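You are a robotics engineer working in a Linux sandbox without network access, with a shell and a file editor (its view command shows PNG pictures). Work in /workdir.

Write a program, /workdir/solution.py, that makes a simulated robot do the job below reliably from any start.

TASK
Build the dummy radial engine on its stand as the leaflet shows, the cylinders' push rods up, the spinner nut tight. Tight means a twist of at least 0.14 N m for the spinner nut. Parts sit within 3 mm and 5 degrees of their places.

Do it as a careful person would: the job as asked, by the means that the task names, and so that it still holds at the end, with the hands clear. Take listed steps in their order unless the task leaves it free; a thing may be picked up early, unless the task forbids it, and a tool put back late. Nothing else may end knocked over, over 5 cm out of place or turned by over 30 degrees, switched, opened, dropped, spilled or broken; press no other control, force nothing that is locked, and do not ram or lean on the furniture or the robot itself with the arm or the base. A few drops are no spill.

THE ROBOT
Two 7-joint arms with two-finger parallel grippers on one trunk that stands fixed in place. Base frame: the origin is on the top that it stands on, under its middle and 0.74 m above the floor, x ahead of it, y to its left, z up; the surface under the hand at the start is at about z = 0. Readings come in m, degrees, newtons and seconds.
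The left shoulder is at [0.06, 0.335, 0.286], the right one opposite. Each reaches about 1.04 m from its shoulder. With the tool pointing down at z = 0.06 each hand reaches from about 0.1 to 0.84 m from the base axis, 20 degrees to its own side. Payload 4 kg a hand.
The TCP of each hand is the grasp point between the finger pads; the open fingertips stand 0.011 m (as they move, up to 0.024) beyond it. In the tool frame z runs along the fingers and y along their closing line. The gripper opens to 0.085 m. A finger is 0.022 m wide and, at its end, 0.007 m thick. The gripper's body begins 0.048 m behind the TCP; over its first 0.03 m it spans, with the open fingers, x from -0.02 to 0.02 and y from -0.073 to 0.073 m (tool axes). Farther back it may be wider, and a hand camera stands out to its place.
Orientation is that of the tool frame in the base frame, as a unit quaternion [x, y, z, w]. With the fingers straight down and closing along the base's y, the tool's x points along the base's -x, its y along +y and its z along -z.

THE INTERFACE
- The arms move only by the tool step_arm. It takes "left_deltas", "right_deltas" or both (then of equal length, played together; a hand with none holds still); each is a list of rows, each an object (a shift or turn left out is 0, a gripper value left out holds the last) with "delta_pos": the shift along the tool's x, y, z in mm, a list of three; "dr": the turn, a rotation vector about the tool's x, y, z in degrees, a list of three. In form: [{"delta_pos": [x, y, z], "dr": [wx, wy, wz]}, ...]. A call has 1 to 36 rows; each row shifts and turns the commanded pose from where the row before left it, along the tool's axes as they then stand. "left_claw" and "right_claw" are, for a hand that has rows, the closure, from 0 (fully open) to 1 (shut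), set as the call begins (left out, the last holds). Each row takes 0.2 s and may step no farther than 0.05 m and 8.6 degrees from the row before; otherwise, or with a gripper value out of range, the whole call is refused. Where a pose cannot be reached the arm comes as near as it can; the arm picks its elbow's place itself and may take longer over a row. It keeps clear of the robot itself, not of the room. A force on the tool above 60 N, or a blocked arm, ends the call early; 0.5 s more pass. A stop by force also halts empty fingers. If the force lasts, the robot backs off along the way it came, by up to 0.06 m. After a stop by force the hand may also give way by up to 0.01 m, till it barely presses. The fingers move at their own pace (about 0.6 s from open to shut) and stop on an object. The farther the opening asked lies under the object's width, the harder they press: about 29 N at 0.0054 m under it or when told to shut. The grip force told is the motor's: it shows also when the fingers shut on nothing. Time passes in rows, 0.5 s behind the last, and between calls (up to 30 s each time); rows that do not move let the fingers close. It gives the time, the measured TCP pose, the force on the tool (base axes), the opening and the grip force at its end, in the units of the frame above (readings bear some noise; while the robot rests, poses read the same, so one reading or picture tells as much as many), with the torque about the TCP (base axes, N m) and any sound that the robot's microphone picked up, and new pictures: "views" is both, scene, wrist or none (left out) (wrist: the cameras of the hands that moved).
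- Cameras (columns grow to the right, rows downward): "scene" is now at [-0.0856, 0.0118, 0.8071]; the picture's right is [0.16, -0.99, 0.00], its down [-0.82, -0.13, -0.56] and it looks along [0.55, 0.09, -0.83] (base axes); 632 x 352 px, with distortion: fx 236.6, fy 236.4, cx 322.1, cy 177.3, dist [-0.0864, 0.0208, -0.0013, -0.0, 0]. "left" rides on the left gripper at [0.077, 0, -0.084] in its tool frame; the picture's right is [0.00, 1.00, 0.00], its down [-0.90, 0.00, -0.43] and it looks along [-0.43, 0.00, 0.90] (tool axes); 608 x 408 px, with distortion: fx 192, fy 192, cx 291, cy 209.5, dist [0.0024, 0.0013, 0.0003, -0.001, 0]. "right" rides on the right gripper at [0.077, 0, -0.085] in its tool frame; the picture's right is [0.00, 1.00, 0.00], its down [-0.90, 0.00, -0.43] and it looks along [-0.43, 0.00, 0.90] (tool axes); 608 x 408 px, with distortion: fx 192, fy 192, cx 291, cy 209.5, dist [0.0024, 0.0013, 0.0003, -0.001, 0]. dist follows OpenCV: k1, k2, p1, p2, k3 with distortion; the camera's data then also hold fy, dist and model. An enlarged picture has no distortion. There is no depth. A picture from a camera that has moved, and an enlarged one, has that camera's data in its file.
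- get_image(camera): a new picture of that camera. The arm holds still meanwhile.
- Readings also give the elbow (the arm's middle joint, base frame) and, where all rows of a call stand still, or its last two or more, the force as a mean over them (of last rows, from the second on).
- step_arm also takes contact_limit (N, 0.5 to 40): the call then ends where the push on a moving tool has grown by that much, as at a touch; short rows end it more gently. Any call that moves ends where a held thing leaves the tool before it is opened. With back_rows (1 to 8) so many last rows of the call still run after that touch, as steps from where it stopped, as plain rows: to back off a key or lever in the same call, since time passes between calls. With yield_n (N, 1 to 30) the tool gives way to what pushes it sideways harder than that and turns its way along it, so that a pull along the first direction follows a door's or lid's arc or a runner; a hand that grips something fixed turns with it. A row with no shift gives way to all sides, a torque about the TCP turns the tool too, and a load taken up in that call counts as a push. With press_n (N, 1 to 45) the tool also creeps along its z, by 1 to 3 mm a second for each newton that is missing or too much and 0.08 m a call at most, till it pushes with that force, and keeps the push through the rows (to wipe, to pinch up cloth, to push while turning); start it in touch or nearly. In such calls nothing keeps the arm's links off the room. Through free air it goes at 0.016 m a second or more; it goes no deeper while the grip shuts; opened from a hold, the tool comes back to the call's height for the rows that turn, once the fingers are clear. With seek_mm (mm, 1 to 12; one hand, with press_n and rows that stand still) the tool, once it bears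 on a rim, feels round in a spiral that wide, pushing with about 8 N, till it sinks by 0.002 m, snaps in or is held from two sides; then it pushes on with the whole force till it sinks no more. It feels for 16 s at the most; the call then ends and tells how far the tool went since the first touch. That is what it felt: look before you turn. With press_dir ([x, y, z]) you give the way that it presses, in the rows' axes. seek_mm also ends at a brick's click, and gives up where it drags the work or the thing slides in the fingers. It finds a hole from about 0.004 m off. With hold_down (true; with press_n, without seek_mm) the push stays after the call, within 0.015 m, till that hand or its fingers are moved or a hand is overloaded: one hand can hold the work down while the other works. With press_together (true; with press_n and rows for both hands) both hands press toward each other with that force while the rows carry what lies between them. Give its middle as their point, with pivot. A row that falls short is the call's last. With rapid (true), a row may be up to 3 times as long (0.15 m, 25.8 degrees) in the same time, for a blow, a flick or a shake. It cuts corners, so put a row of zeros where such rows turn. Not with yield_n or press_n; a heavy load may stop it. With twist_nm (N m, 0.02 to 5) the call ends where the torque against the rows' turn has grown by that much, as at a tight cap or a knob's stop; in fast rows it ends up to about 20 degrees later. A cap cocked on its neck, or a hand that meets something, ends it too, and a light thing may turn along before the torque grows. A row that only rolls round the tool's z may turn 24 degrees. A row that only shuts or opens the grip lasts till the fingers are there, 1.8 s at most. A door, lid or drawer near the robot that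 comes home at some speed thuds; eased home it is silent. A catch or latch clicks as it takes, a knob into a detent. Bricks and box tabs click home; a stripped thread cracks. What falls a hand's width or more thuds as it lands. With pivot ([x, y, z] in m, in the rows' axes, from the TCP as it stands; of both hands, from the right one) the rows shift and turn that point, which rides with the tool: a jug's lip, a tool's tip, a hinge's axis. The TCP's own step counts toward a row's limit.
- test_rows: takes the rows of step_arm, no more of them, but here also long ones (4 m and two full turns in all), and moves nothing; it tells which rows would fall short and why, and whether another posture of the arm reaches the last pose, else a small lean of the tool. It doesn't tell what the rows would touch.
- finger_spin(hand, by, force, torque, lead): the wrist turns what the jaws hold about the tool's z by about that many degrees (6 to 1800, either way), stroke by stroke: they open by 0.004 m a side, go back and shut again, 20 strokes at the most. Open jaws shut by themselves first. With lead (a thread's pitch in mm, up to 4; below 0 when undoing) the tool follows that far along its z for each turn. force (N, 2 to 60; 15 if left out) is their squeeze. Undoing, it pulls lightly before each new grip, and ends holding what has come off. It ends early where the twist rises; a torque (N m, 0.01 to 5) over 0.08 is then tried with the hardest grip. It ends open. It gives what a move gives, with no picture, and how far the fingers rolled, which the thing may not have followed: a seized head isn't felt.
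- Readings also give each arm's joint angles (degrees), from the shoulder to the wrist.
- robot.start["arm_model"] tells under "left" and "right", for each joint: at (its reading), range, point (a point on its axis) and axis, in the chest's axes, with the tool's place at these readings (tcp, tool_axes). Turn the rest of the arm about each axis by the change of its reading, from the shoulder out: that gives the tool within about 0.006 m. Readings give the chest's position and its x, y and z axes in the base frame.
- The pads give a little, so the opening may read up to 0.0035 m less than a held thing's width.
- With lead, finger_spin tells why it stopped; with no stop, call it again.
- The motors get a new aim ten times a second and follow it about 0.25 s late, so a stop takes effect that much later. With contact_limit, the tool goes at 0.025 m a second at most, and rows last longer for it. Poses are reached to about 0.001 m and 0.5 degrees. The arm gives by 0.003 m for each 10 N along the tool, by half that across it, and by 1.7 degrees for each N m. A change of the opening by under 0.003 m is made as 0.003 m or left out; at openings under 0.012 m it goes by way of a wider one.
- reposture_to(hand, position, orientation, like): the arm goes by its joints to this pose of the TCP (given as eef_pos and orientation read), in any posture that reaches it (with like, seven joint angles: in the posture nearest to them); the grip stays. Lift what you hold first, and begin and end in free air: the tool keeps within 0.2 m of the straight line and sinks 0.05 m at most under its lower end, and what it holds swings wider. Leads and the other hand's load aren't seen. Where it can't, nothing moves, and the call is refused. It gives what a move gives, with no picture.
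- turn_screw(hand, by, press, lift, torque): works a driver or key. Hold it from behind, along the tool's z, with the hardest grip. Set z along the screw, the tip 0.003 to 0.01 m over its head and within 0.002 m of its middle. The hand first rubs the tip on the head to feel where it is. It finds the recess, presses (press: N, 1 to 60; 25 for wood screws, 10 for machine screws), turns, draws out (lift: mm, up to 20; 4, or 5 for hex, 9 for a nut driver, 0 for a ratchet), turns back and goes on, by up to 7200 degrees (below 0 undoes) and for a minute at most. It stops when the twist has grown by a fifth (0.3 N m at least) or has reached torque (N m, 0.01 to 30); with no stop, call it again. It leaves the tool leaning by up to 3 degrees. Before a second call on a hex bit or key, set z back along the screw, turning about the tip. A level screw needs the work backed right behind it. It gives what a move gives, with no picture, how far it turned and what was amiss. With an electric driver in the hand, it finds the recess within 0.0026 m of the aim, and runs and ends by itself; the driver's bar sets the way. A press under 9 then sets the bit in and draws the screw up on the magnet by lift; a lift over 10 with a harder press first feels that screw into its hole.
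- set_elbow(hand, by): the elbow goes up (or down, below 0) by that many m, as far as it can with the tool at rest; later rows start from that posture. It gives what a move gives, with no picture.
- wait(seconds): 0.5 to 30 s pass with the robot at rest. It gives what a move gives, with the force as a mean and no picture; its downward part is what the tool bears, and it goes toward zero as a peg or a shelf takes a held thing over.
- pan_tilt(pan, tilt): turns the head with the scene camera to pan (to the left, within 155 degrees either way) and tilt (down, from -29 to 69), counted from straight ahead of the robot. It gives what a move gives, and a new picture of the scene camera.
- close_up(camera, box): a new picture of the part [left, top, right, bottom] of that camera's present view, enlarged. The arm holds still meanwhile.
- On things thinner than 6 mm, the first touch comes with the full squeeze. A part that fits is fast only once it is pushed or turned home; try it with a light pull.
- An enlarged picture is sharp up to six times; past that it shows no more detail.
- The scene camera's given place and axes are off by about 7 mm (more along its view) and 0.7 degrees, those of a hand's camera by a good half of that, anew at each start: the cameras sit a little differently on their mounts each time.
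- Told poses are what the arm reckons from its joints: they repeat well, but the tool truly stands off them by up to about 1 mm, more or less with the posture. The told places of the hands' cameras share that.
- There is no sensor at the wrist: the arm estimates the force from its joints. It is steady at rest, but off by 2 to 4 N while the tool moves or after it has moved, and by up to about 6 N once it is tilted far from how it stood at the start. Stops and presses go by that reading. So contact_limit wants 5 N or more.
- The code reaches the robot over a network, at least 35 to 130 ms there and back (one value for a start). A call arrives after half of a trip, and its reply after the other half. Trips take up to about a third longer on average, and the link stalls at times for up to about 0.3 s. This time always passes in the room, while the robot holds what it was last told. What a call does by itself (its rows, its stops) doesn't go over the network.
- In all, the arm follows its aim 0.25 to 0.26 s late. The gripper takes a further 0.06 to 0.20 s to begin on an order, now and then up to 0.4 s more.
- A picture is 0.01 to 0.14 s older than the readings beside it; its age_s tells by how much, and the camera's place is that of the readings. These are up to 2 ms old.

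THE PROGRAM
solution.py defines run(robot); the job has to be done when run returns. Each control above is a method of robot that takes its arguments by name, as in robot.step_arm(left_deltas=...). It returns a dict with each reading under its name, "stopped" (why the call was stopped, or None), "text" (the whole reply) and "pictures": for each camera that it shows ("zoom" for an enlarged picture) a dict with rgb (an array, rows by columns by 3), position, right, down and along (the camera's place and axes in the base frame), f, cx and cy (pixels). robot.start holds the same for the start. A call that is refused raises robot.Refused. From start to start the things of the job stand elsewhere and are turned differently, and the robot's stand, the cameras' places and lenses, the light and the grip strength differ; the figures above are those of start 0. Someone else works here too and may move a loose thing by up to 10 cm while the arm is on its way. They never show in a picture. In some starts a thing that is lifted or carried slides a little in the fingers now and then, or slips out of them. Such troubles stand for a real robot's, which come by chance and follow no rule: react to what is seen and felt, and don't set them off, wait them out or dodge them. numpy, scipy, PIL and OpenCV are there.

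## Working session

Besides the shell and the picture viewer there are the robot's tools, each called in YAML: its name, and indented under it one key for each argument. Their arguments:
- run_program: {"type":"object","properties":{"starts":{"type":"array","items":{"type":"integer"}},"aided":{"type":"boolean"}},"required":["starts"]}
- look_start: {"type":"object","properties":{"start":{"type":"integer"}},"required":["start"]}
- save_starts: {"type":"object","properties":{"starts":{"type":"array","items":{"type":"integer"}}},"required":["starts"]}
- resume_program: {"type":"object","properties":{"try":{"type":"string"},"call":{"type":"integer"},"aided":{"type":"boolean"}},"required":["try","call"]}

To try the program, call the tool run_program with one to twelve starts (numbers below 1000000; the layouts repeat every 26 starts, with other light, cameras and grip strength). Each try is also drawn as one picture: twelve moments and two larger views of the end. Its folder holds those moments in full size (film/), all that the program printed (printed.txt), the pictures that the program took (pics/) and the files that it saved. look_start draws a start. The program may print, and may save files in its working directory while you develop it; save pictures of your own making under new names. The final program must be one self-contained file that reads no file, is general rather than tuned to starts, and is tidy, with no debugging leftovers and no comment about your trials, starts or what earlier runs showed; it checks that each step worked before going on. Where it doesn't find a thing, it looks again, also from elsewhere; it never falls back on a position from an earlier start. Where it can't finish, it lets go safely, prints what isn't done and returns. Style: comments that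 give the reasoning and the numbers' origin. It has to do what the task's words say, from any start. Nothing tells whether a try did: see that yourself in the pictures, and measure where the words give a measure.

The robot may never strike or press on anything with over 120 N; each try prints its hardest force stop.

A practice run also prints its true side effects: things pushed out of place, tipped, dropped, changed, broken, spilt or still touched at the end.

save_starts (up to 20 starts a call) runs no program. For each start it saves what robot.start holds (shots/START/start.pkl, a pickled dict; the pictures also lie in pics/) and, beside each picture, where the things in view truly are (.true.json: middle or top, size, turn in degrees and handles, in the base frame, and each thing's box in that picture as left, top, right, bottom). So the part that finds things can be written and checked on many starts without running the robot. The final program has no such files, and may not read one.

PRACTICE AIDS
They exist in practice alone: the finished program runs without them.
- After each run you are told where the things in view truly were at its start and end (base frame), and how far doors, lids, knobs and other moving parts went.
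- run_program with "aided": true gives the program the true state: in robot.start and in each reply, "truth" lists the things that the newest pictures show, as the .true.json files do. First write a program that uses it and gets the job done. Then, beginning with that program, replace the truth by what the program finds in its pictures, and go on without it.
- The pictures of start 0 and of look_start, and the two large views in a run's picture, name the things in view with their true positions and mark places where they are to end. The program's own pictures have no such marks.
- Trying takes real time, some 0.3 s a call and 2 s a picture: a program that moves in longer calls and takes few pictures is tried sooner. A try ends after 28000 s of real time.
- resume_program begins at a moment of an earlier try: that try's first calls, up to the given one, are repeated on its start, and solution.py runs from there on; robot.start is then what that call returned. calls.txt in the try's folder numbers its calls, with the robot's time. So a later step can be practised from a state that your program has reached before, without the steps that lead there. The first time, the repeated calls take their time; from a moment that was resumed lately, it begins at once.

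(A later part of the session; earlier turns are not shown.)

```bash
cd /workdir && cat src/h_job.py
```

```text
# ---------------------------------------------------------------- the job

TIGHT = 0.14                # N m
NUT_PITCH = 1.25            # mm, an M8 thread


class Job:
    def __init__(self, cell):
        self.cell, self.room, self.bench = cell, cell.room, Bench(cell)
        self.planner = Planner(self.bench)
        self.builder = self.planner.builder
        self.calibrated = []
        self.plan = None            # the one being carried out
        self.upset = False          # whether a step was broken off, so that the hands may be anywhere

    def prepare(self):
        """Take stock before building, while the table round the stand is open to view."""
        self.call_up(self.builder)
        if arm := self.hover(self.room.stand[:3, 3], 0.48, facing=-self.room.leaflet[:3, 1]):
            self.bench.refine_leaflet(arm.look())
        for _ in islice(self.looks(), 3):
            if self.bench.complete():
                break

    def call_up(self, arm):
        """Send the other arm out of the way; calibrate this one's camera before its first work."""
        for other in self.cell.arms:
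            if other is not arm:
                other.park()
        if arm in self.calibrated:
            return
        engine = self.bench.engine_shape()
        if arm is self.builder:
            stand = arm.calibrate(engine, self.room.stand)
            # The stand's middle line runs through the slot that points at the wall.
            self.room.stand = min((stand @ about('z', k * 360 / 7) for k in range(7)),
                                  key=lambda pose: heading_change(pose, self.room.table @ about('z', 90)))
        else:
            with suppress(Setback):         # fetching gets by with the camera's told place
                arm.calibrate(engine, self.room.stand)
        self.calibrated.append(arm)

    # ---- finding

    def hover(self, place, distance, facing=None):
        """Bring a hand's camera as nearly above a place as it can get; gives that arm, if there is one.

        facing: the way that should lie at the picture's top, where the fingers hide nothing.
        """
        for arm in sorted(self.cell.arms, key=lambda arm: arm is not self.builder):
            top = arm.pose[:3, 0] if facing is None else facing
            turns = sorted(range(0, 360, 30), key=lambda turn: -about('z', turn)[:3, 0] @ top)
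            for (farther, lean), turn in product(((1, 25), (1, 5), (1.05, 45), (1.15, -15)), turns):
                pose = arm.pose_to_see(place * [1, 1, 0], distance * farther, turn, lean)
                if len(arm.postures_for([pose])):
                    with suppress(Setback):
                        self.call_up(arm)
                        arm.travel([pose])
                        return arm
                    break
        return None

    def look_at(self, place, distance, again=None):
        if arm := self.hover(place, distance):
            self.bench.survey(arm, place, 1.3 * distance, again)

    def look_with_head(self):
        for arm in self.cell.arms:
            arm.park()
        self.cell.head.align(self.bench.engine_shape(), self.room.stand)
        self.bench.survey(self.cell.head, self.room.stand[:3, 3], 0.62)

    def look_at_strangers(self):
        """What could not be told from afar may be a part that lies in shadow or askew."""
        places = [place for place, outline in self.bench.strangers if self.room.from_stand(place) < 0.5
                  and np.ptp(outline, axis=0).max() < 2.6 * self.bench.due.shape.radius + 0.02]
        for place in sorted(places, key=self.room.from_stand)[:4]:
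            if not self.bench.complete():
                self.look_at(place, 0.24)

    def look_closer(self):
        """Make sure of the doubtful things, for as long as a part is missing."""
        for thing in [thing for thing in self.bench.things if not thing.sure]:
            if thing in self.bench.things and not self.bench.complete():
                self.look_at(thing.middle, 0.24, thing)

    def looks(self):
        """Look for parts from one place after another, yielding after each."""
        stand = self.room.stand[:3, 3]
        looks = [partial(self.look_at, stand, 0.48), self.look_with_head, self.look_at_strangers]
        for aside in (0.3, -0.1), (-0.3, -0.1), (0, -0.2), (0.4, 0.25), (-0.4, 0.25):
            looks += [partial(self.look_at, stand + self.room.table[:3, :2] @ aside, 0.45)]
        for look in looks + [self.look_at_strangers]:
            with suppress(Setback):
                look()
            self.look_closer()
            yield

    def choose(self):
        self.look_closer()
        for _ in chain([None], self.looks()):
            if plan := self.planner.clear_rim() or self.planner.plan(self.bench.loose(self.bench.due)):
                return plan
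            if plan := self.planner.make_room():
                return plan
        raise Unfinished(f'no {self.bench.due.name} can be found and reached')

    # ---- picking up and setting down

    def approach(self):
        """Bring a hand over a part, and look again from there, till plan and sight agree."""
        plan = self.choose()
        for _ in range(5):
            self.plan, arm, thing = plan, plan.arm, plan.thing
            log_plan(plan)  # DEV
            self.call_up(arm)
            arm.travel(plan.way)
            arm.set_fingers(plan.opening)
            self.bench.survey(arm, thing.middle, 0.14, again=thing)
            plan = self.planner.plan([new for new in self.bench.loose(thing.kind) if norm(new.middle - thing.middle) < 0.03])
            if not (plan and plan.arm is arm and arm.is_near(plan.way[0])):
                self.planner.failed.append(self.plan)
                plan = plan or self.choose()
            elif arm.can_glide(plan.way):
                if abs(arm.opening - plan.opening) > 3 * MM:
                    arm.set_fingers(plan.opening)
                return plan
        raise Setback(f'the {thing.kind.name} cannot be made out from close by')

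    def drag(self, plan):
        """Press on the part with about 8 N (the arm gives 3 mm for 10 N) and draw it along."""
        arm, (_, touch, end, above) = plan.arm, plan.way
        plan.thing.sure = False
        arm.glide(shift(z=0.02) @ touch)
        arm.glide(shift(z=-2.5 * MM) @ touch, contact_limit=10)
        st(arm, 'press')  # DEV
        if arm.pose[2, 3] > touch[2, 3] + 3 * MM:
            raise Setback(f'the fingers met something over the {plan.thing.kind.name}')
        arm.glide(shift(z=arm.aim[2, 3] - end[2, 3]) @ end, stride=0.004)
        st(arm, 'dragged')  # DEV
        arm.glide(above)
        plan.thing.pose = plan.goal[0]
        self.bench.survey(arm, plan.thing.middle, 0.14, again=plan.thing)

    def pick_up(self, plan):
        arm, thing, grasp, (_, tool, *way_out) = plan.arm, plan.thing, plan.grasp, plan.way
        thing.sure = False          # if the fingers miss it, it has to be looked at anew
        arm.glide(tool @ shift(z=-0.045))
        if not arm.glide(tool, contact_limit=7) and norm((arm.aim - tool)[:3, 3]) > 2 * MM:
            raise Setback(f'the fingers met something beside the {thing.kind.name}')
        arm.set_fingers(0)
        st(arm, 'shut')  # DEV
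        # The pads give by up to 3.5 mm; a part that is taken aslant may turn in them and get narrower still.
        if not -(10 if plan.fetch else 4) * MM < arm.opening - grasp.span < 4 * MM:
            raise Setback(f'the fingers missed the {thing.kind.name}')
        self.bench.things.remove(thing)
        arm.load, arm.held, arm.plan = thing.kind, inv(grasp.tool), plan
        for pose in way_out:
            arm.glide(pose)

    def measure_load(self, arm):
        """Find the part's pose in the fingers, and tell whether that worked.

        They centre it, but it may have been taken off its middle or have slid down. One picture
        hardly tells the two apart, so the smaller and the downward shifts are preferred. A true
        fit has a merit over 1.1, a wrong one about 0.6.
        """
        kind, shape = arm.load, arm.load.shape
        view = arm.look(apply(arm.aim @ arm.held, shape.middle), 0.15 if kind is CYLINDER else 0.11)
        expected, axes = view.tool @ arm.held, about('z', heading(view.tool[:3, 1]) - 90)
        leeway = (0.7, 0.3, 0.5, 0.2, 1 if kind in (CYLINDER, PROPELLER) else 0.3,
                  {CYLINDER: 0.5, PROPELLER: 2}.get(kind, 0))
        steps = [(x, 0, 0) for x in np.arange(-12, 12.1, 1.5)] + [(0, 0, -z) for z in np.arange(1.5, 10, 1.5)]
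        starts = [frame(apply(axes, step) * MM) @ expected for step in steps]
        if kind is PROPELLER:           # its round hub may also have turned
            starts += [expected @ about('z', turn) for turn in range(-30, 31, 3)]
        fits = []
        for start in starts:
            pose, share = view.refine(shape, start, leeway, axes, (8, 5, 3, 3))
            doubt = np.abs(apply(inv(axes), (pose - expected)[:3, 3])) / MM @ (0.025, 0, 0.015)
            fits += [(merit + share - doubt, pose) for merit, _ in view.search(shape, [pose], 0)]
        merit, pose = max(fits, key=lambda fit: fit[0], default=(0, expected))
        log_held(arm, view, expected, pose, merit)  # DEV
        if merit > 0.85:
            arm.held = inv(view.tool) @ pose
        return merit > 0.85

    def let_go(self, arm, play=8 * MM):
        arm.load = None
        arm.set_fingers(arm.opening + play)
        arm.glide(arm.aim @ shift(z=-0.07))

    def set_down(self, plan):
        arm, kind, (pose, way) = plan.arm, plan.thing.kind, plan.goal
        arm.travel(way)
        arm.glide(shift(z=0.035) @ way[1])
        known = self.measure_load(arm)
        if arm.glide(shift(z=0.006) @ pose @ inv(arm.held), contact_limit=8):
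            arm.glide(shift(z=-2 * MM) @ pose @ inv(arm.held), contact_limit=5)
        st(arm, 'set down')  # DEV
        if known and self.height_over(arm, pose) > 0.012:
            raise Setback(f'something lies where the {kind.name} was to be put down')
        self.bench.things.append(Thing(kind, pose, 2, sure=known and plan.grasp.rights))     # on its side it may roll
        self.let_go(arm, 12 * MM)

    # ---- fitting

    @staticmethod
    def height_over(arm, seat):
        return (arm.pose @ arm.held - seat)[2, 3]

    def feel_for_wall(self, arm, seat, out):
        """Correct a cylinder's place in the fingers by two touches: its inner flange on the wall's
        top, and then its outer flange, which reaches 3 mm lower, against the wall's face."""
        on_top = WALL_TOP + 9.7 * MM - CYLINDER.seat
        arm.glide(seat @ shift(out, 0, on_top + 8 * MM) @ inv(arm.held))
        if not arm.glide(seat @ shift(out, 0, on_top - 6 * MM) @ inv(arm.held), stride=1.5 * MM, contact_limit=5):
            arm.held = inv(arm.pose) @ shift(z=on_top - self.height_over(arm, seat)) @ arm.pose @ arm.held
        st(arm, 'feel top')  # DEV
        arm.glide(seat @ shift(out, 0, on_top + 1.2 * MM) @ inv(arm.held))
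        if not arm.glide(seat @ shift(-8 * MM, 0, on_top + 1.2 * MM) @ inv(arm.held), stride=1.5 * MM, contact_limit=5):
            miss = -0.6 * MM - (inv(seat) @ arm.pose @ arm.held)[0, 3]
            log('feel', miss / MM)  # DEV
            arm.held = inv(arm.pose) @ frame(miss * seat[:3, 0]) @ arm.pose @ arm.held
        st(arm, 'feel face')  # DEV

    def slide_into_slot(self, arm, seat, attempt):
        """The flanges leave 0.6 mm on each side of the wall, so they go in one after the other.

        The larger, outer one passes the wall's top with room to spare and is then drawn against
        the wall, which puts the inner one clear of it. Later attempts go by feel.
        """
        if attempt:
            self.feel_for_wall(arm, seat, (4.5 * MM, 1.5 * MM)[attempt - 1])
        for out, up in np.array([(2, 26), (2, 22), (-0.8, 22), (-0.8, 17), (0, 3), (0, -2)][2 * bool(attempt):]) * MM:
            arm.glide(seat @ shift(out, 0, up) @ inv(arm.held), contact_limit=8)
            if self.height_over(arm, seat) > max(up, 2 * MM) + 2 * MM:
                return False
        return True

    def lower_onto_shaft(self, arm, seat):
        """The shaft's tip guides a hole that is within 1 mm. Where the part catches, on the tip or
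        on the shoulder under the thread, the hand feels for the way."""
        kind = arm.load
        on_tip = SHAFT_TOP - kind.seat
        # The height to aim at and the one that counts as home. The fingertips reach below the thin washer,
        # so it is let go a little above its seat. The nut comes to rest on the thread, 5 mm under the tip.
        end, home = {WASHER: (5 * MM, 10 * MM), NUT: (on_tip - 8 * MM, on_tip - 2.5 * MM)}.get(kind, (-2 * MM, 3 * MM))
        entry = (COVER.shape.top + COVER.seat - RING.seat) if kind is RING else on_tip      # the ring meets the cover's boss
        arm.glide(shift(z=on_tip + 4 * MM) @ seat @ inv(arm.held))
        for _ in range(4):
            arm.glide(shift(z=end - self.height_over(arm, seat)) @ arm.aim, contact_limit=6 if kind is NUT else 8)
            if self.height_over(arm, seat) < home:
                return True
            log('caught', round(self.height_over(arm, seat) / MM, 1))  # DEV
            arm.press_down([{'delta_pos': [0, 0, 0]}] * 3, 9, seek_mm=4)
            if self.height_over(arm, seat) > entry - 2.5 * MM:
                break
        return False

    def spin(self, arm, degrees, torque, **options):
        """Turn the nut on; tells whether the twist rose to the torque."""
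        arm.command('finger_spin', None, hand=arm.side, by=degrees, force=15, torque=torque, **options)
        stop = self.cell.reading['stopped']
        log('spin', torque, stop, self.cell.reading.get('fingers rolled'))  # DEV
        if stop and 'twist' not in stop:
            raise Unfinished(f'the nut cannot be turned: {stop}')
        return stop is not None

    def screw_down(self, arm):
        """Start the nut under a light push, run it down, tighten it, and prove that it bears the twist.

        A weak grip slides round it at about 0.2 N m, so only the tightening asks for that much.
        """
        for _ in range(NUT_START // 50):
            arm.press_down([{'dr': [0, 0, 10]}] * 5, 5)
        arm.load = None
        for _ in range(6):
            if self.spin(arm, 1080, TIGHT, lead=NUT_PITCH):
                self.spin(arm, 45, TIGHT + 0.08)
                if self.spin(arm, 30, TIGHT + 0.02) and abs(self.cell.reading['fingers rolled']) < 15:
                    return True
        return False

    def square_up(self, arm, seat, grasp):
        """The round hub may turn in the fingers as it goes on. Then it is taken again and turned back."""
        poses = [seat @ about('z', turn) for turn in range(-60, 61)]
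        for _ in range(4):
            view = arm.look()
            view.screens += self.bench.engine()
            found = view.search(PROPELLER.shape, poses, 0, view.colours['wood'], keep=1)
            turn = heading((inv(seat) @ found[0][1])[:3, 0]) if found else 0
            log('square', turn, found[0][0], truth_near(PROPELLER, seat[:3, 3]))  # DEV
            if abs(turn) < 1.5:
                return
            tool = seat @ about('z', turn) @ grasp.tool
            arm.glide(tool @ shift(z=-0.03))
            arm.glide(tool, contact_limit=7)
            arm.set_fingers(0)
            arm.glide(seat @ grasp.tool, contact_limit=15)
            self.let_go(arm)

    def is_seated(self, arm, part):
        shape = part.kind.shape
        view = arm.look(part.middle, 0.15)
        view.screens += self.bench.engine()
        starts = [part.pose] + [pose for _, pose in view.search(shape, [part.pose], 2 * MM)]
        pose, share = max((view.refine(shape, start, (1, 1, 1, 1, 1, 2)) for start in starts), key=lambda fit: fit[1])
        log_fitted(view, part, pose, share)  # DEV
        return share > 0.45 and norm((pose - part.pose)[:3, 3]) < 3 * MM and heading_change(pose, part.pose) < 5

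    def fit(self, plan):
        arm, kind, (seat, way) = plan.arm, plan.thing.kind, plan.goal
        arm.travel(way)
        entry = 28 * MM if kind is CYLINDER else SHAFT_TOP - kind.seat + 8 * MM
        for attempt in range(3):
            arm.glide(shift(z=entry) @ seat @ inv(arm.held))
            if not self.measure_load(arm):
                raise Setback(f'the {kind.name} sits askew in the fingers')
            went_in = self.slide_into_slot(arm, seat, attempt) if kind is CYLINDER else self.lower_onto_shaft(arm, seat)
            log('depth', fmt(inv(seat) @ arm.pose @ arm.held), arm.force, went_in)  # DEV
            if went_in:
                break
            arm.rise(entry - self.height_over(arm, seat))
        else:
            raise Setback(f'the {kind.name} does not go on')
        tight = kind is not NUT or self.screw_down(arm)
        self.let_go(arm)
        if kind is PROPELLER:
            self.square_up(arm, seat, plan.grasp)
        part = Thing(kind, seat)
        seated = self.is_seated(arm, part)
        arm.rise(max(0.03, CARRY_HEIGHT + 0.01 - arm.aim[2, 3]))
        if not (seated or self.is_seated(arm, part)) or not tight:
            raise Unfinished(f'the {kind.name} is not home')
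        self.bench.fitted.append(part)
        if kind is PROPELLER:
            self.room.posts.append((0.118, 0.125))

    # ---- the whole

    def recover(self):
        """After a setback: get the hands up, and put down what they still hold."""
        self.cell.call('wait', seconds=2)       # what fell comes to rest
        for arm in self.cell.arms:
            arm.aim = arm.pose
            if arm.load is None and arm.aim[2, 3] < 0.2 and arm.squeezes:
                arm.set_fingers(max(arm.opening + 8 * MM, 0.03))
            if arm.aim[2, 3] < 0.2:
                arm.rise(min(0.1, 0.2 - arm.aim[2, 3]))
            if arm.load:
                plan = arm.plan
                plan.points = self.bench.obstacles()
                plan.goal = self.planner.way_to_spot(plan)
                if plan.goal is None:
                    raise Setback(f'there is no place to put the {arm.load.name} down')
                self.set_down(plan)
        self.upset = False

    def advance(self):
        """Move parts till one more sits on the engine."""
        self.planner.failed = []
        for _ in range(16):
            snapshot(self)  # DEV
            try:
                if self.upset:
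                    self.recover()
                plan = self.approach()
                if plan.grasp is None:
                    self.drag(plan)
                    continue
                self.pick_up(plan)
                if not plan.fetch:
                    return self.fit(plan)
                self.set_down(plan)
            except Setback as setback:
                print(f'Setback: {setback}.')
                if isinstance(setback, Slip):
                    self.bench.things.append(Thing(setback.kind, setback.kind.lying(UPRIGHT, setback.place), sure=False))
                self.upset = True
                self.planner.failed += [self.plan] * (self.plan is not None)
        raise Unfinished(f'the {self.bench.due.name} could not be fitted')

    def build(self):
        self.prepare()
        for _ in STEPS:
            self.advance()

    def withdraw(self):
        """Leave the hands empty and clear. What cannot be put on a free spot goes back where it was taken."""
        with suppress(Setback):
            self.recover()
        for arm in self.cell.arms:
            with suppress(Setback):
                if arm.load:
                    plan = arm.plan
                    plan.goal = plan.thing.pose, [plan.way[-1], plan.way[1], plan.way[0]]
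                    self.set_down(plan)
                arm.park()


def run(robot):
    cell = Cell(robot)
    try:
        cell.room = survey_room(cell)
    except Setback as setback:
        print(f'Nothing is done: {setback}.')
        return
    job = Job(cell)
    try:
        job.build()
        print('The engine is built and its nut is tight.')
    except (Setback, Unfinished) as trouble:
        left = ', '.join(kind.name for kind in STEPS[len(job.bench.fitted):])
        print(f'Not finished: {trouble}. Still to be fitted: {left}.')
    job.withdraw()
```

```bash
cd /workdir && cat src/a_head.py src/d_arm.py
```

```text
"""Build the dummy radial engine on its stand.

The leaflet's order: seven cylinders into the crankcase's slots (push rods up), then the cover,
the ignition ring, the drive hub, the propeller, the washer and the spinner nut.

The head camera finds the stand, the table, the leaflet and the wall behind it. A hand camera is
calibrated on the stand, and every part is found, measured in the fingers and checked in its place
by fitting a model of its edges to close-ups. Long moves are planned in joint space, since the
robot keeps clear of itself but not of the room.

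Lengths are in m and poses are 4 x 4 matrices in the base frame, unless a comment says otherwise.
"""
from contextlib import suppress
from functools import cache, cached_property, partial
from itertools import chain, islice, product

import cv2
import numpy as np
from numpy.linalg import inv, norm
from scipy.optimize import least_squares
from scipy.spatial import ConvexHull, KDTree
from scipy.spatial.transform import Rotation

MM = 1e-3
DEG = np.pi / 180
UP = np.array([0.0, 0.0, 1.0])


class Setback(Exception):
    """A step did not work; it may be tried again."""


class Refusal(Setback):
    """The robot would not make a move; nothing has moved."""


class Slip(Setback):
    """A part has left the fingers."""

    def __init__(self, kind, place):
        super().__init__(f'the {kind.name} slipped out')
        self.kind, self.place = kind, place


class Unfinished(Exception):
    """The job cannot go on."""


# ---------------------------------------------------------------- poses

def frame(position=(0, 0, 0), rotation=np.eye(3)):
    pose = np.eye(4)
    pose[:3, :3], pose[:3, 3] = rotation, position
    return pose


def shift(x=0.0, y=0.0, z=0.0):
    return frame((x, y, z))


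def about(axis, degrees):
    return frame(rotation=Rotation.from_euler(axis, degrees, degrees=True).as_matrix())


def nudge(step):
    """The pose of a shift (first three numbers) and a rotation vector (last three)."""
    return frame(step[:3], Rotation.from_rotvec(step[3:]).as_matrix())


def step_of(pose):
    """The inverse of nudge."""
    return np.r_[pose[:3, 3], Rotation.from_matrix(pose[:3, :3]).as_rotvec()]


def between(start, end, stride, degrees):
    """Even steps along the straight way from one pose to another, the last being the end."""
    step = step_of(inv(start) @ end)
    count = int(max(norm(step[:3]) / stride, norm(step[3:]) / (degrees * DEG))) + 1
    return [start @ nudge(step * (k + 1) / count) for k in range(count)]


def apply(pose, points):
    return np.asarray(points) @ pose[:3, :3].T + pose[:3, 3]


def heading(vector):
    return np.degrees(np.arctan2(vector[1], vector[0]))


def heading_change(a, b):
    """The angle between two poses' turns, in degrees."""
    return norm(step_of(inv(a) @ b)[3:]) / DEG


def angle_between(a, b):
    return np.degrees(np.arctan2(norm(np.cross(a, b)), a @ b))


def off_segment(points, a, b):
    """Distance of points from the segment a-b; all three broadcast."""
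    along = b - a
    share = ((points - a) * along).sum(-1) / np.maximum((along * along).sum(-1), 1e-12)
    return norm(points - a - np.clip(share, 0, 1)[..., None] * along, axis=-1)


FINGERS_DOWN = about('x', 180)      # the tool's z down, its x (the camera's side) along x
ON_ITS_SIDE = about('y', 90)        # lays a z axis along x


# ---------------------------------------------------------------- the arms

class Chain:
    """An arm's kinematics from the robot's own model, for many postures (radians) at once."""

    def __init__(self, model, chest):
        self.axes = np.array(model['axis']) / norm(model['axis'], axis=1)[:, None]
        self.points = np.array(model['point']) + chest
        self.tool = frame(np.add(model['tcp'], chest), Rotation.from_matrix(np.transpose(model['tool_axes'])).as_matrix())
        self.low, self.high = np.radians(model['range']).T
        self.low[5] = 6 * DEG           # the wrist stays bent one way: the robot refuses moves that end with it straight
        # Restate the model for all readings zero: the arm then stands upright, its axes along z and y.
        self.tool, self.points, self.axes = (v[0] for v in self.forward(-np.radians([model['at']])))

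    def forward(self, postures):
        """The tool's poses, and a point and the direction of each joint's axis."""
        moved, points, axes = np.tile(np.eye(4), (len(postures), 1, 1)), [], []
        for point, axis, angles in zip(self.points, self.axes, postures.T):
            points.append(moved[:, :3, :3] @ point + moved[:, :3, 3])
            axes.append(moved[:, :3, :3] @ axis)
            moved[:, :3, :3] = moved[:, :3, :3] @ Rotation.from_rotvec(np.outer(angles, axis)).as_matrix()
            moved[:, :3, 3] = points[-1] - moved[:, :3, :3] @ point
        return moved @ self.tool, np.stack(points, 1), np.stack(axes, 1)

    def settle(self, postures, poses, rounds=3):
        """The least change of the joints that puts the tool at the poses, as step_arm makes it."""
        for _ in range(rounds):
            tools, points, axes = self.forward(postures)
            miss = np.hstack([poses[..., :3, 3] - tools[:, :3, 3],
                              Rotation.from_matrix(poses[..., :3, :3] @ tools[:, :3, :3].mT).as_rotvec()])
            slopes = np.concatenate([np.cross(axes, tools[:, None, :3, 3] - points), axes], 2)
            change = slopes @ np.linalg.solve(slopes.mT @ slopes + 1e-5 * np.eye(6), miss[..., None])
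            postures = postures + np.clip(change[..., 0], -0.5, 0.5)
        return postures, np.abs(miss).max(1) < 2 * MM

    def postures(self, pose):
        """Postures for a pose: the elbow all round its circle, shoulder and wrist both ways."""
        shoulder, elbow, wrist = self.points[[1, 3, 5]]
        upper, fore = norm(elbow - shoulder), norm(wrist - elbow)
        span = apply(pose @ inv(self.tool), wrist) - shoulder
        cosine = (span @ span - upper ** 2 - fore ** 2) / (2 * upper * fore)
        if abs(cosine) >= 1:
            return np.empty((0, 7))
        bend = Rotation.from_euler('y', np.arccos(cosine))
        aimed = Rotation.align_vectors([span], [upper * UP + bend.apply(fore * UP)])[0]
        swings = Rotation.from_rotvec(np.outer(np.arange(0, 360, 12) * DEG, span / norm(span))) * aimed
        wrists = (swings * bend).inv() * Rotation.from_matrix((pose @ inv(self.tool))[:3, :3])
        ways = [(euler, euler * [1, -1, 1] + [np.pi, 0, np.pi])
                for euler in (swings.as_euler('ZYZ'), wrists.as_euler('ZYZ'))]
        angles = np.vstack([np.column_stack([a, np.full(len(a), np.arccos(cosine)), b])
                            for a in ways[0] for b in ways[1]]) * self.axes.sum(1).round()
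        return self.settle((angles + np.pi) % (2 * np.pi) - np.pi, pose, rounds=2)[0]


# Spheres around the links: (first joint, last joint, share of the way between them, radius).
LINK_BALLS = np.array([(1, 3, share, 0.075) for share in (0.4, 0.6, 0.8, 1)]
                      + [(3, 5, share, 0.06) for share in (0.25, 0.5, 0.75, 1)])
# Spheres around the wrist, the gripper's body and the camera: x, y, z in the tool frame and radius.
HAND_BALLS = np.array([(0, 0, -0.25, 0.055), (0, 0, -0.19, 0.055), (0, 0, -0.13, 0.05),
                       (0, 0.035, -0.075, 0.04), (0, -0.035, -0.075, 0.04),
                       (0.075, 0.03, -0.1, 0.03), (0.075, -0.03, -0.1, 0.03)])
FINGER_BALLS = np.array([(0, 0.026, 0, 0.026), (0, -0.026, 0, 0.026)])      # for any opening

# The camera leans 25.5 degrees toward the fingers, and its rows run along their closing line.
CAMERA_TURN = about('y', -25.5) @ about('z', 90)


class Arm:
    """One arm with its gripper and camera."""

    def __init__(self, cell, side):
        self.cell, self.side = cell, side
        self.chain = Chain(cell.reading['arm_model'][side], cell.reading['chest position'])
        self.level = 0.0                # the table's height by this arm's readings; poses here are free of it
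        self.aim = self.pose            # as last commanded: the arm scatters around this, not around its reading
        self.lens = cell.reading['pictures'][side]
        self.mount = frame(apply(inv(self.pose), self.lens['position'])) @ CAMERA_TURN     # as told, in the tool frame
        self.offset = np.zeros(3)       # from the pictures' reckoning of places to that of the readings
        self.correction = np.eye(4)     # from the camera's told pose to its true one
        self.load = None                # the kind of the part in the fingers
        self.held = None                # its pose in the tool frame
        self.plan = None                # and the plan by which it was taken
        self.random = np.random.default_rng(0)

    @property
    def pose(self):
        turn = Rotation.from_quat(self.cell.reading[self.side + '_orientation'])
        return frame(self.cell.reading[self.side + '_eef_pos'] - self.level * UP, turn.as_matrix())

    @property
    def posture(self):
        return np.radians(self.cell.reading[self.side + '_joint angles'])

    @property
    def opening(self):
        return self.cell.reading[self.side + '_gripper_width']

    @property
    def force(self):
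        return np.array(self.cell.reading[self.side + '_ft_force'])

    @property
    def squeezes(self):
        return self.cell.reading[self.side + '_gripper_force'] > 3

    # ---- planning

    def balls(self, postures):
        """Centres and radii of spheres around the arm; those of fingers and load come last."""
        tools, joints, _ = self.chain.forward(postures)
        first, last = (joints[:, LINK_BALLS[:, k].astype(int)] for k in (0, 1))
        riders = [*HAND_BALLS, *FINGER_BALLS]
        if self.load:
            riders += [(*apply(self.held, centre), radius) for centre, radius in self.load.balls]
        riders = np.array(riders)
        centres = [first + LINK_BALLS[:, 2:3] * (last - first),
                   riders[:, :3] @ tools[:, :3, :3].mT + tools[:, None, :3, 3]]
        return np.concatenate(centres, 1), np.r_[LINK_BALLS[:, 3], riders[:, 3]]

    @cached_property
    def parked(self):
        """Upper arm upright and forearm level, pointing as far from the other arm as the wall allows."""
        postures = np.radians([[inward, 0, 0, 90, 0, 20, 0] for inward in range(-30, 91, 15)])
        centres, radii = self.balls(postures)
        from_elbow_on = (self.cell.room.gap(centres) - radii)[:, len(LINK_BALLS) // 2:]
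        return postures[np.argmax(np.minimum(from_elbow_on.min(1), 0.02))]

    def room_to_spare(self, postures, at_work=False, now=False):
        """Each sphere's and joint's margin, with the other arm parked or as it is now.

        At work the hand may come down among the parts, and the planner checks the fingers more exactly.
        """
        centres, radii = self.balls(postures)
        gaps = self.cell.room.gap(centres)
        links, rigid = len(LINK_BALLS), len(LINK_BALLS) + len(HAND_BALLS)
        among_parts = self.cell.room.gap_over_parts(centres)
        if at_work:
            among_parts[:, links + 2:] = centres[:, links + 2:, 2] - 0.005
            among_parts[:, rigid:] = gaps[:, rigid:] = 1
        gaps = np.minimum(gaps, among_parts)
        for arm in self.cell.arms:
            foot = arm.chain.points[1]
            column = off_segment(centres, foot * [1, 1, 0], foot) - 0.07
            if arm is self:             # the upper arm cannot hit its own column, the hand can hit both
                column[:, :links // 2] = 1
                elbows = centres[:, None, links // 2 - 1]
                column[:, links:] = np.minimum(column[:, links:], off_segment(centres[:, links:], foot, elbows) - 0.07)
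            else:                       # the robot itself refuses to come much closer than 20 mm
                theirs, sizes = arm.balls((arm.posture if now else arm.parked)[None])
                column = np.minimum(column, (norm(centres[:, :, None] - theirs, axis=3) - sizes).min(2) - 0.02)
            gaps = np.minimum(gaps, column)
        limits = np.minimum(postures - self.chain.low, self.chain.high - postures) - 4 * DEG
        return np.hstack([gaps - radii, limits])

    def follow(self, starts, poses, slack=0.0):
        """The postures from which straight moves lead through the poses, and each one's least margin."""
        postures, least = starts, np.full(len(starts), 0.06)
        for pose in [step for a, b in zip(poses, poses[1:]) for step in between(a, b, 0.03, 8)]:
            if len(postures):
                postures, reached = self.chain.settle(postures, pose)
                least = np.minimum(least, self.room_to_spare(postures, at_work=True).min(1))
                least = np.minimum(least, (postures[:, 3] - 12 * DEG) / 4)      # a straight elbow stalls
                good = reached & (least > -slack)
                starts, postures, least = starts[good], postures[good], least[good]
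        return starts, least

    def postures_for(self, poses):
        """Postures in free air at the first pose that suit all the poses, best first."""
        starts = self.chain.postures(poses[0])
        if len(starts):
            starts = starts[self.room_to_spare(starts).min(1) > 0]
        starts, least = self.follow(starts, [poses[0], *poses])
        elbow_height = self.chain.forward(starts)[1][:, 3, 2] if len(starts) else 0
        cost = norm((starts - self.posture) * [1, 1, 1, 1, 0.7, 1, 0.4], axis=1) - 10 * least - 2 * elbow_height
        return starts[np.argsort(cost)]

    def is_near(self, pose):
        return norm((pose - self.aim)[:3, 3]) < 0.025 and heading_change(pose, self.aim) < 17

    def can_glide(self, poses):
        """The arm gets into a planned posture only nearly, hence the slack."""
        log('glide margin', self.follow(self.posture[None], [self.aim, *poses], 1)[1].round(3))  # DEV
        return len(self.follow(self.posture[None], [self.aim, *poses], slack=0.012)[0]) > 0

    def route(self, goals, roundabout=False):
        """Postures that lead to one of the goals: straight, or by way of two that are raised and varied."""
        start, carrying = self.posture, self.load is not None
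        allowed = np.minimum(self.room_to_spare(start[None], now=True) - 2 * MM, 0)

        def free(a, b):
            line = np.linspace(a, b, 2 + int(np.abs(b - a).max() / (2.5 * DEG)))
            if carrying and self.cell.room.inside_table(self.chain.forward(line)[0][:, :3, 3]).min() < 0:
                return False
            return (self.room_to_spare(line, now=True) >= allowed).all()

        for attempt in range(60 * roundabout, 900):
            carrying &= attempt < 300       # a load stays over the table if it can, in case it slips
            spread = attempt % 300 / 300
            goal = goals[min(int(self.random.exponential(15 * spread)), len(goals) - 1)]
            if not roundabout and free(start, goal):
                return [start, goal]
            ends = np.array([start, goal])
            raised = self.chain.forward(ends)[0]
            raised[:, 2, 3] += self.random.uniform(0.03, min(0.1 + 3 * spread, 0.35), 2)
            a, b = self.chain.settle(ends, raised)[0] + self.random.normal(0, 0.6 * spread, (2, 7))
            for path in ([start, a, goal], [start, b, goal], [start, a, b, goal]):
                if all(free(*leg) for leg in zip(path, path[1:])):
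                    return path
        raise Setback(f'the {self.side} arm finds no free way')

    # ---- moving

    def travel(self, poses):
        """Go through the air to the first pose, in a posture that suits all of them."""
        goals = self.postures_for(poses)
        if not len(goals):
            raise Setback(f'the {self.side} arm cannot reach')
        self.travel_to(goals)

    def travel_to(self, goals):
        """The robot may refuse a leg for reasons of its own; then another route is tried from where the arm is."""
        for attempt in range(4):
            path = self.route(goals, roundabout=attempt > 0)
            with suppress(Refusal):
                for start, end in zip(path, path[1:]):
                    self._leg(start, end)
                return
        raise Setback(f'the robot refuses to move its {self.side} arm there')

    def park(self):
        goal = np.r_[self.parked[:6], np.clip(self.posture[6], -2.8, 2.8)]
        if np.abs(goal - self.posture).max() > 10 * DEG:
            self.travel_to([goal])

    def _leg(self, start, end):
        """reposture_to goes straight in the joints only while the tool stays near the straight line."""
        tools = self.chain.forward(np.linspace(start, end, 15))[0]
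        way = tools[:, :3, 3]
        if off_segment(way, way[0], way[-1]).max() < 0.14 and way[:, 2].min() > min(way[[0, -1], 2]) - 0.03:
            try:
                self.command('reposture_to', shift(z=-self.level) @ tools[-1], hand=self.side, position=way[-1].tolist(),
                             orientation=Rotation.from_matrix(tools[-1, :3, :3]).as_quat().tolist(),
                             like=np.degrees(end).tolist())
                return
            except Refusal:
                if np.abs(end - start).max() < 30 * DEG:
                    raise
        self._leg(start, (start + end) / 2)
        self._leg((start + end) / 2, end)

    def glide(self, pose, stride=0.02, **options):
        """Move the tool straight; tells whether it got there (False after a touch with contact_limit)."""
        poses = [self.aim] + between(self.aim, pose, stride, 6)
        for first in range(0, len(poses) - 1, 36):
            piece = poses[first:first + 37]
            steps = [step_of(inv(a) @ b) for a, b in zip(piece, piece[1:])]
            rows = [{'delta_pos': (s[:3] / MM).tolist(), 'dr': (s[3:] / DEG).tolist()} for s in steps]
            if not self.command('step_arm', piece[-1], **{self.side + '_deltas': rows}, **options):
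                return False
        return True

    def command(self, tool, aim, **arguments):
        """Make a move toward an aim (None if the robot feels its own way); False if it ended early."""
        reply = self.cell.call(tool, **arguments)
        short = reply['stopped'] is None and 'out of reach' in reply['text']
        self.aim = self.pose if aim is None or reply['stopped'] or short else aim
        if self.load and (self.opening < 0.012 or 'left the tool' in str(reply['stopped'])):
            lost, self.load = self.load, None
            raise Slip(lost, self.aim[:3, 3])
        if short or (reply['stopped'] and aim is not None and 'contact_limit' not in arguments):
            raise Setback(f'the {self.side} arm was stopped: {reply["stopped"] or "out of reach"}')
        return reply['stopped'] is None

    def rise(self, height):
        self.glide(shift(z=height) @ self.aim)

    def press_down(self, rows, force, **options):
        down = self.aim[:3, :3].T @ -UP
        self.command('step_arm', None, **{self.side + '_deltas': rows}, press_n=force, press_dir=down.tolist(), **options)

    def set_fingers(self, opening):
        """One still row lasts till the fingers are there."""
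        self.cell.call('step_arm', **{self.side + '_deltas': [{'delta_pos': [0, 0, 0]}],
                                      self.side + '_claw': float(np.clip(1 - opening / 0.085, 0, 1))})

    # ---- looking

    def look(self, point=None, width=None):
        """The camera's whole view, or a close-up this wide around a point."""
        picture = self.cell.picture(self.side, self.lens, self.pose @ self.mount @ self.correction, point, width)
        view = View(picture, self.offset, self.correction)
        view.tool = frame(self.offset) @ view.told @ inv(self.mount)     # steadier than the tool's own reading
        view.screens = [(hand_shape(self.opening, camera=False), view.tool)]
        log_bias(self, view)  # DEV
        return view

    def pose_to_see(self, point, distance, turn, lean=0.0):
        """The tool pose that has a point in the middle of the picture; lean 0 is fingers down."""
        pose = about('z', turn) @ FINGERS_DOWN @ about('y', lean)
        return frame(point - apply(pose @ self.mount, [0, 0, distance])) @ pose

    def calibrate(self, engine, guess):
        """Find the camera's place on its mount from views all round the engine; gives the stand's pose."""
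        middle = guess[:3, 3] + 0.02 * UP
        poses = [self.pose_to_see(middle, distance, turn, lean) for turn in range(0, 360, 30)
                 for lean, distance in ((0, 0.25), (-22, 0.33), (30, 0.3))]
        poses = [pose for pose in poses if len(self.postures_for([pose]))]
        marks = lathe((92, 0), (33, 24.5), (0, 96), sides=6)
        chosen, seen, readings = [], [], []
        while poses and len(seen) < 6 and len(chosen) < 12:
            # The more the views differ, the better they tell the camera's offset from the stand's.
            novelty = [min(heading_change(pose, other) for other in chosen) if chosen
                       else -heading_change(pose, self.pose) for pose in poses]
            chosen.append(poses.pop(int(np.argmax(novelty))))
            try:
                self.travel(chosen[-1:])
            except Setback:
                continue
            view = self.look(middle, 0.32)
            # The stand repeats every 51 degrees, and the camera may sit some 20 mm off along its view.
            tries = [frame(depth * view.pose[:3, 2]) @ guess @ about('z', turn) for depth in np.linspace(-0.02, 0.02, 7)
                     for turn in ([0] if seen else range(-24, 25, 4))]
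            fits = [view.refine(engine, pose, (8, 8, 8, 0.7, 0.7, 3), reaches=(8, 6, 4, 3, 3))
                    for _, pose in view.search(engine, tries, 0.035)]
            pose, share = max(fits, key=lambda fit: fit[1], default=(None, 0))
            log_share(share)  # DEV
            if share > 0.7:         # a right fit reaches 0.8 and more, a wrong turn about 0.5
                guess = frame(np.r_[pose[:2, 3], PLATE_HEIGHT]) @ about('z', heading(pose[:3, 0]))
                seen.append((view, view.project(apply(pose, marks))))
                readings.append(self.pose)
        if len(seen) < 3:
            raise Setback(f'the {self.side} camera cannot make out the stand')
        # The told places of camera and tool differ by the mount, which turns with the hand, and by a level offset.
        slopes = np.vstack([np.hstack([tool[:3, :3], -np.eye(3, 2)]) for tool in readings])
        gaps = np.concatenate([(view.told - tool)[:3, 3] for (view, _), tool in zip(seen, readings)])
        mount, offset = np.split(np.r_[np.linalg.lstsq(slopes, gaps)[0], 0], 2)
        self.mount = frame(mount) @ CAMERA_TURN

        def misfit(step):
            errors = []
            for view, pixels in seen:
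                view.pose = frame(offset) @ view.told @ nudge(step[:6])
                errors.append((view.project(apply(guess @ nudge(step[6:]), marks)) - pixels).ravel())
            # A mount is off by some 5 mm (twice that along its view) and 0.5 degrees; the stand is level and on the table.
            return np.r_[np.concatenate(errors) / 2, step / leeway]

        leeway = np.array([5, 5, 10, 0.5, 0.5, 0.5, 30, 30, 1, 0.1, 0.1, 5]) * np.tile(np.repeat([MM, DEG], 3), 2)
        solved = least_squares(misfit, np.zeros(12), x_scale=leeway, loss='soft_l1')
        stand = guess @ nudge(solved.x[6:])
        above = stand[2, 3] - PLATE_HEIGHT
        self.correction, self.offset, self.level = nudge(solved.x[:6]), offset - above * UP, self.level + above
        self.aim = shift(z=-above) @ self.aim
        log('calibrated', self.side, SHARES, (offset / MM).round(2), (mount / MM).round(2), fmt(self.correction), fmt(stand), np.std(solved.fun[:-12] * 2).round(2))  # DEV
        return frame(stand[:3, 3] - above * UP) @ about('z', heading(stand[:3, 0]))
```

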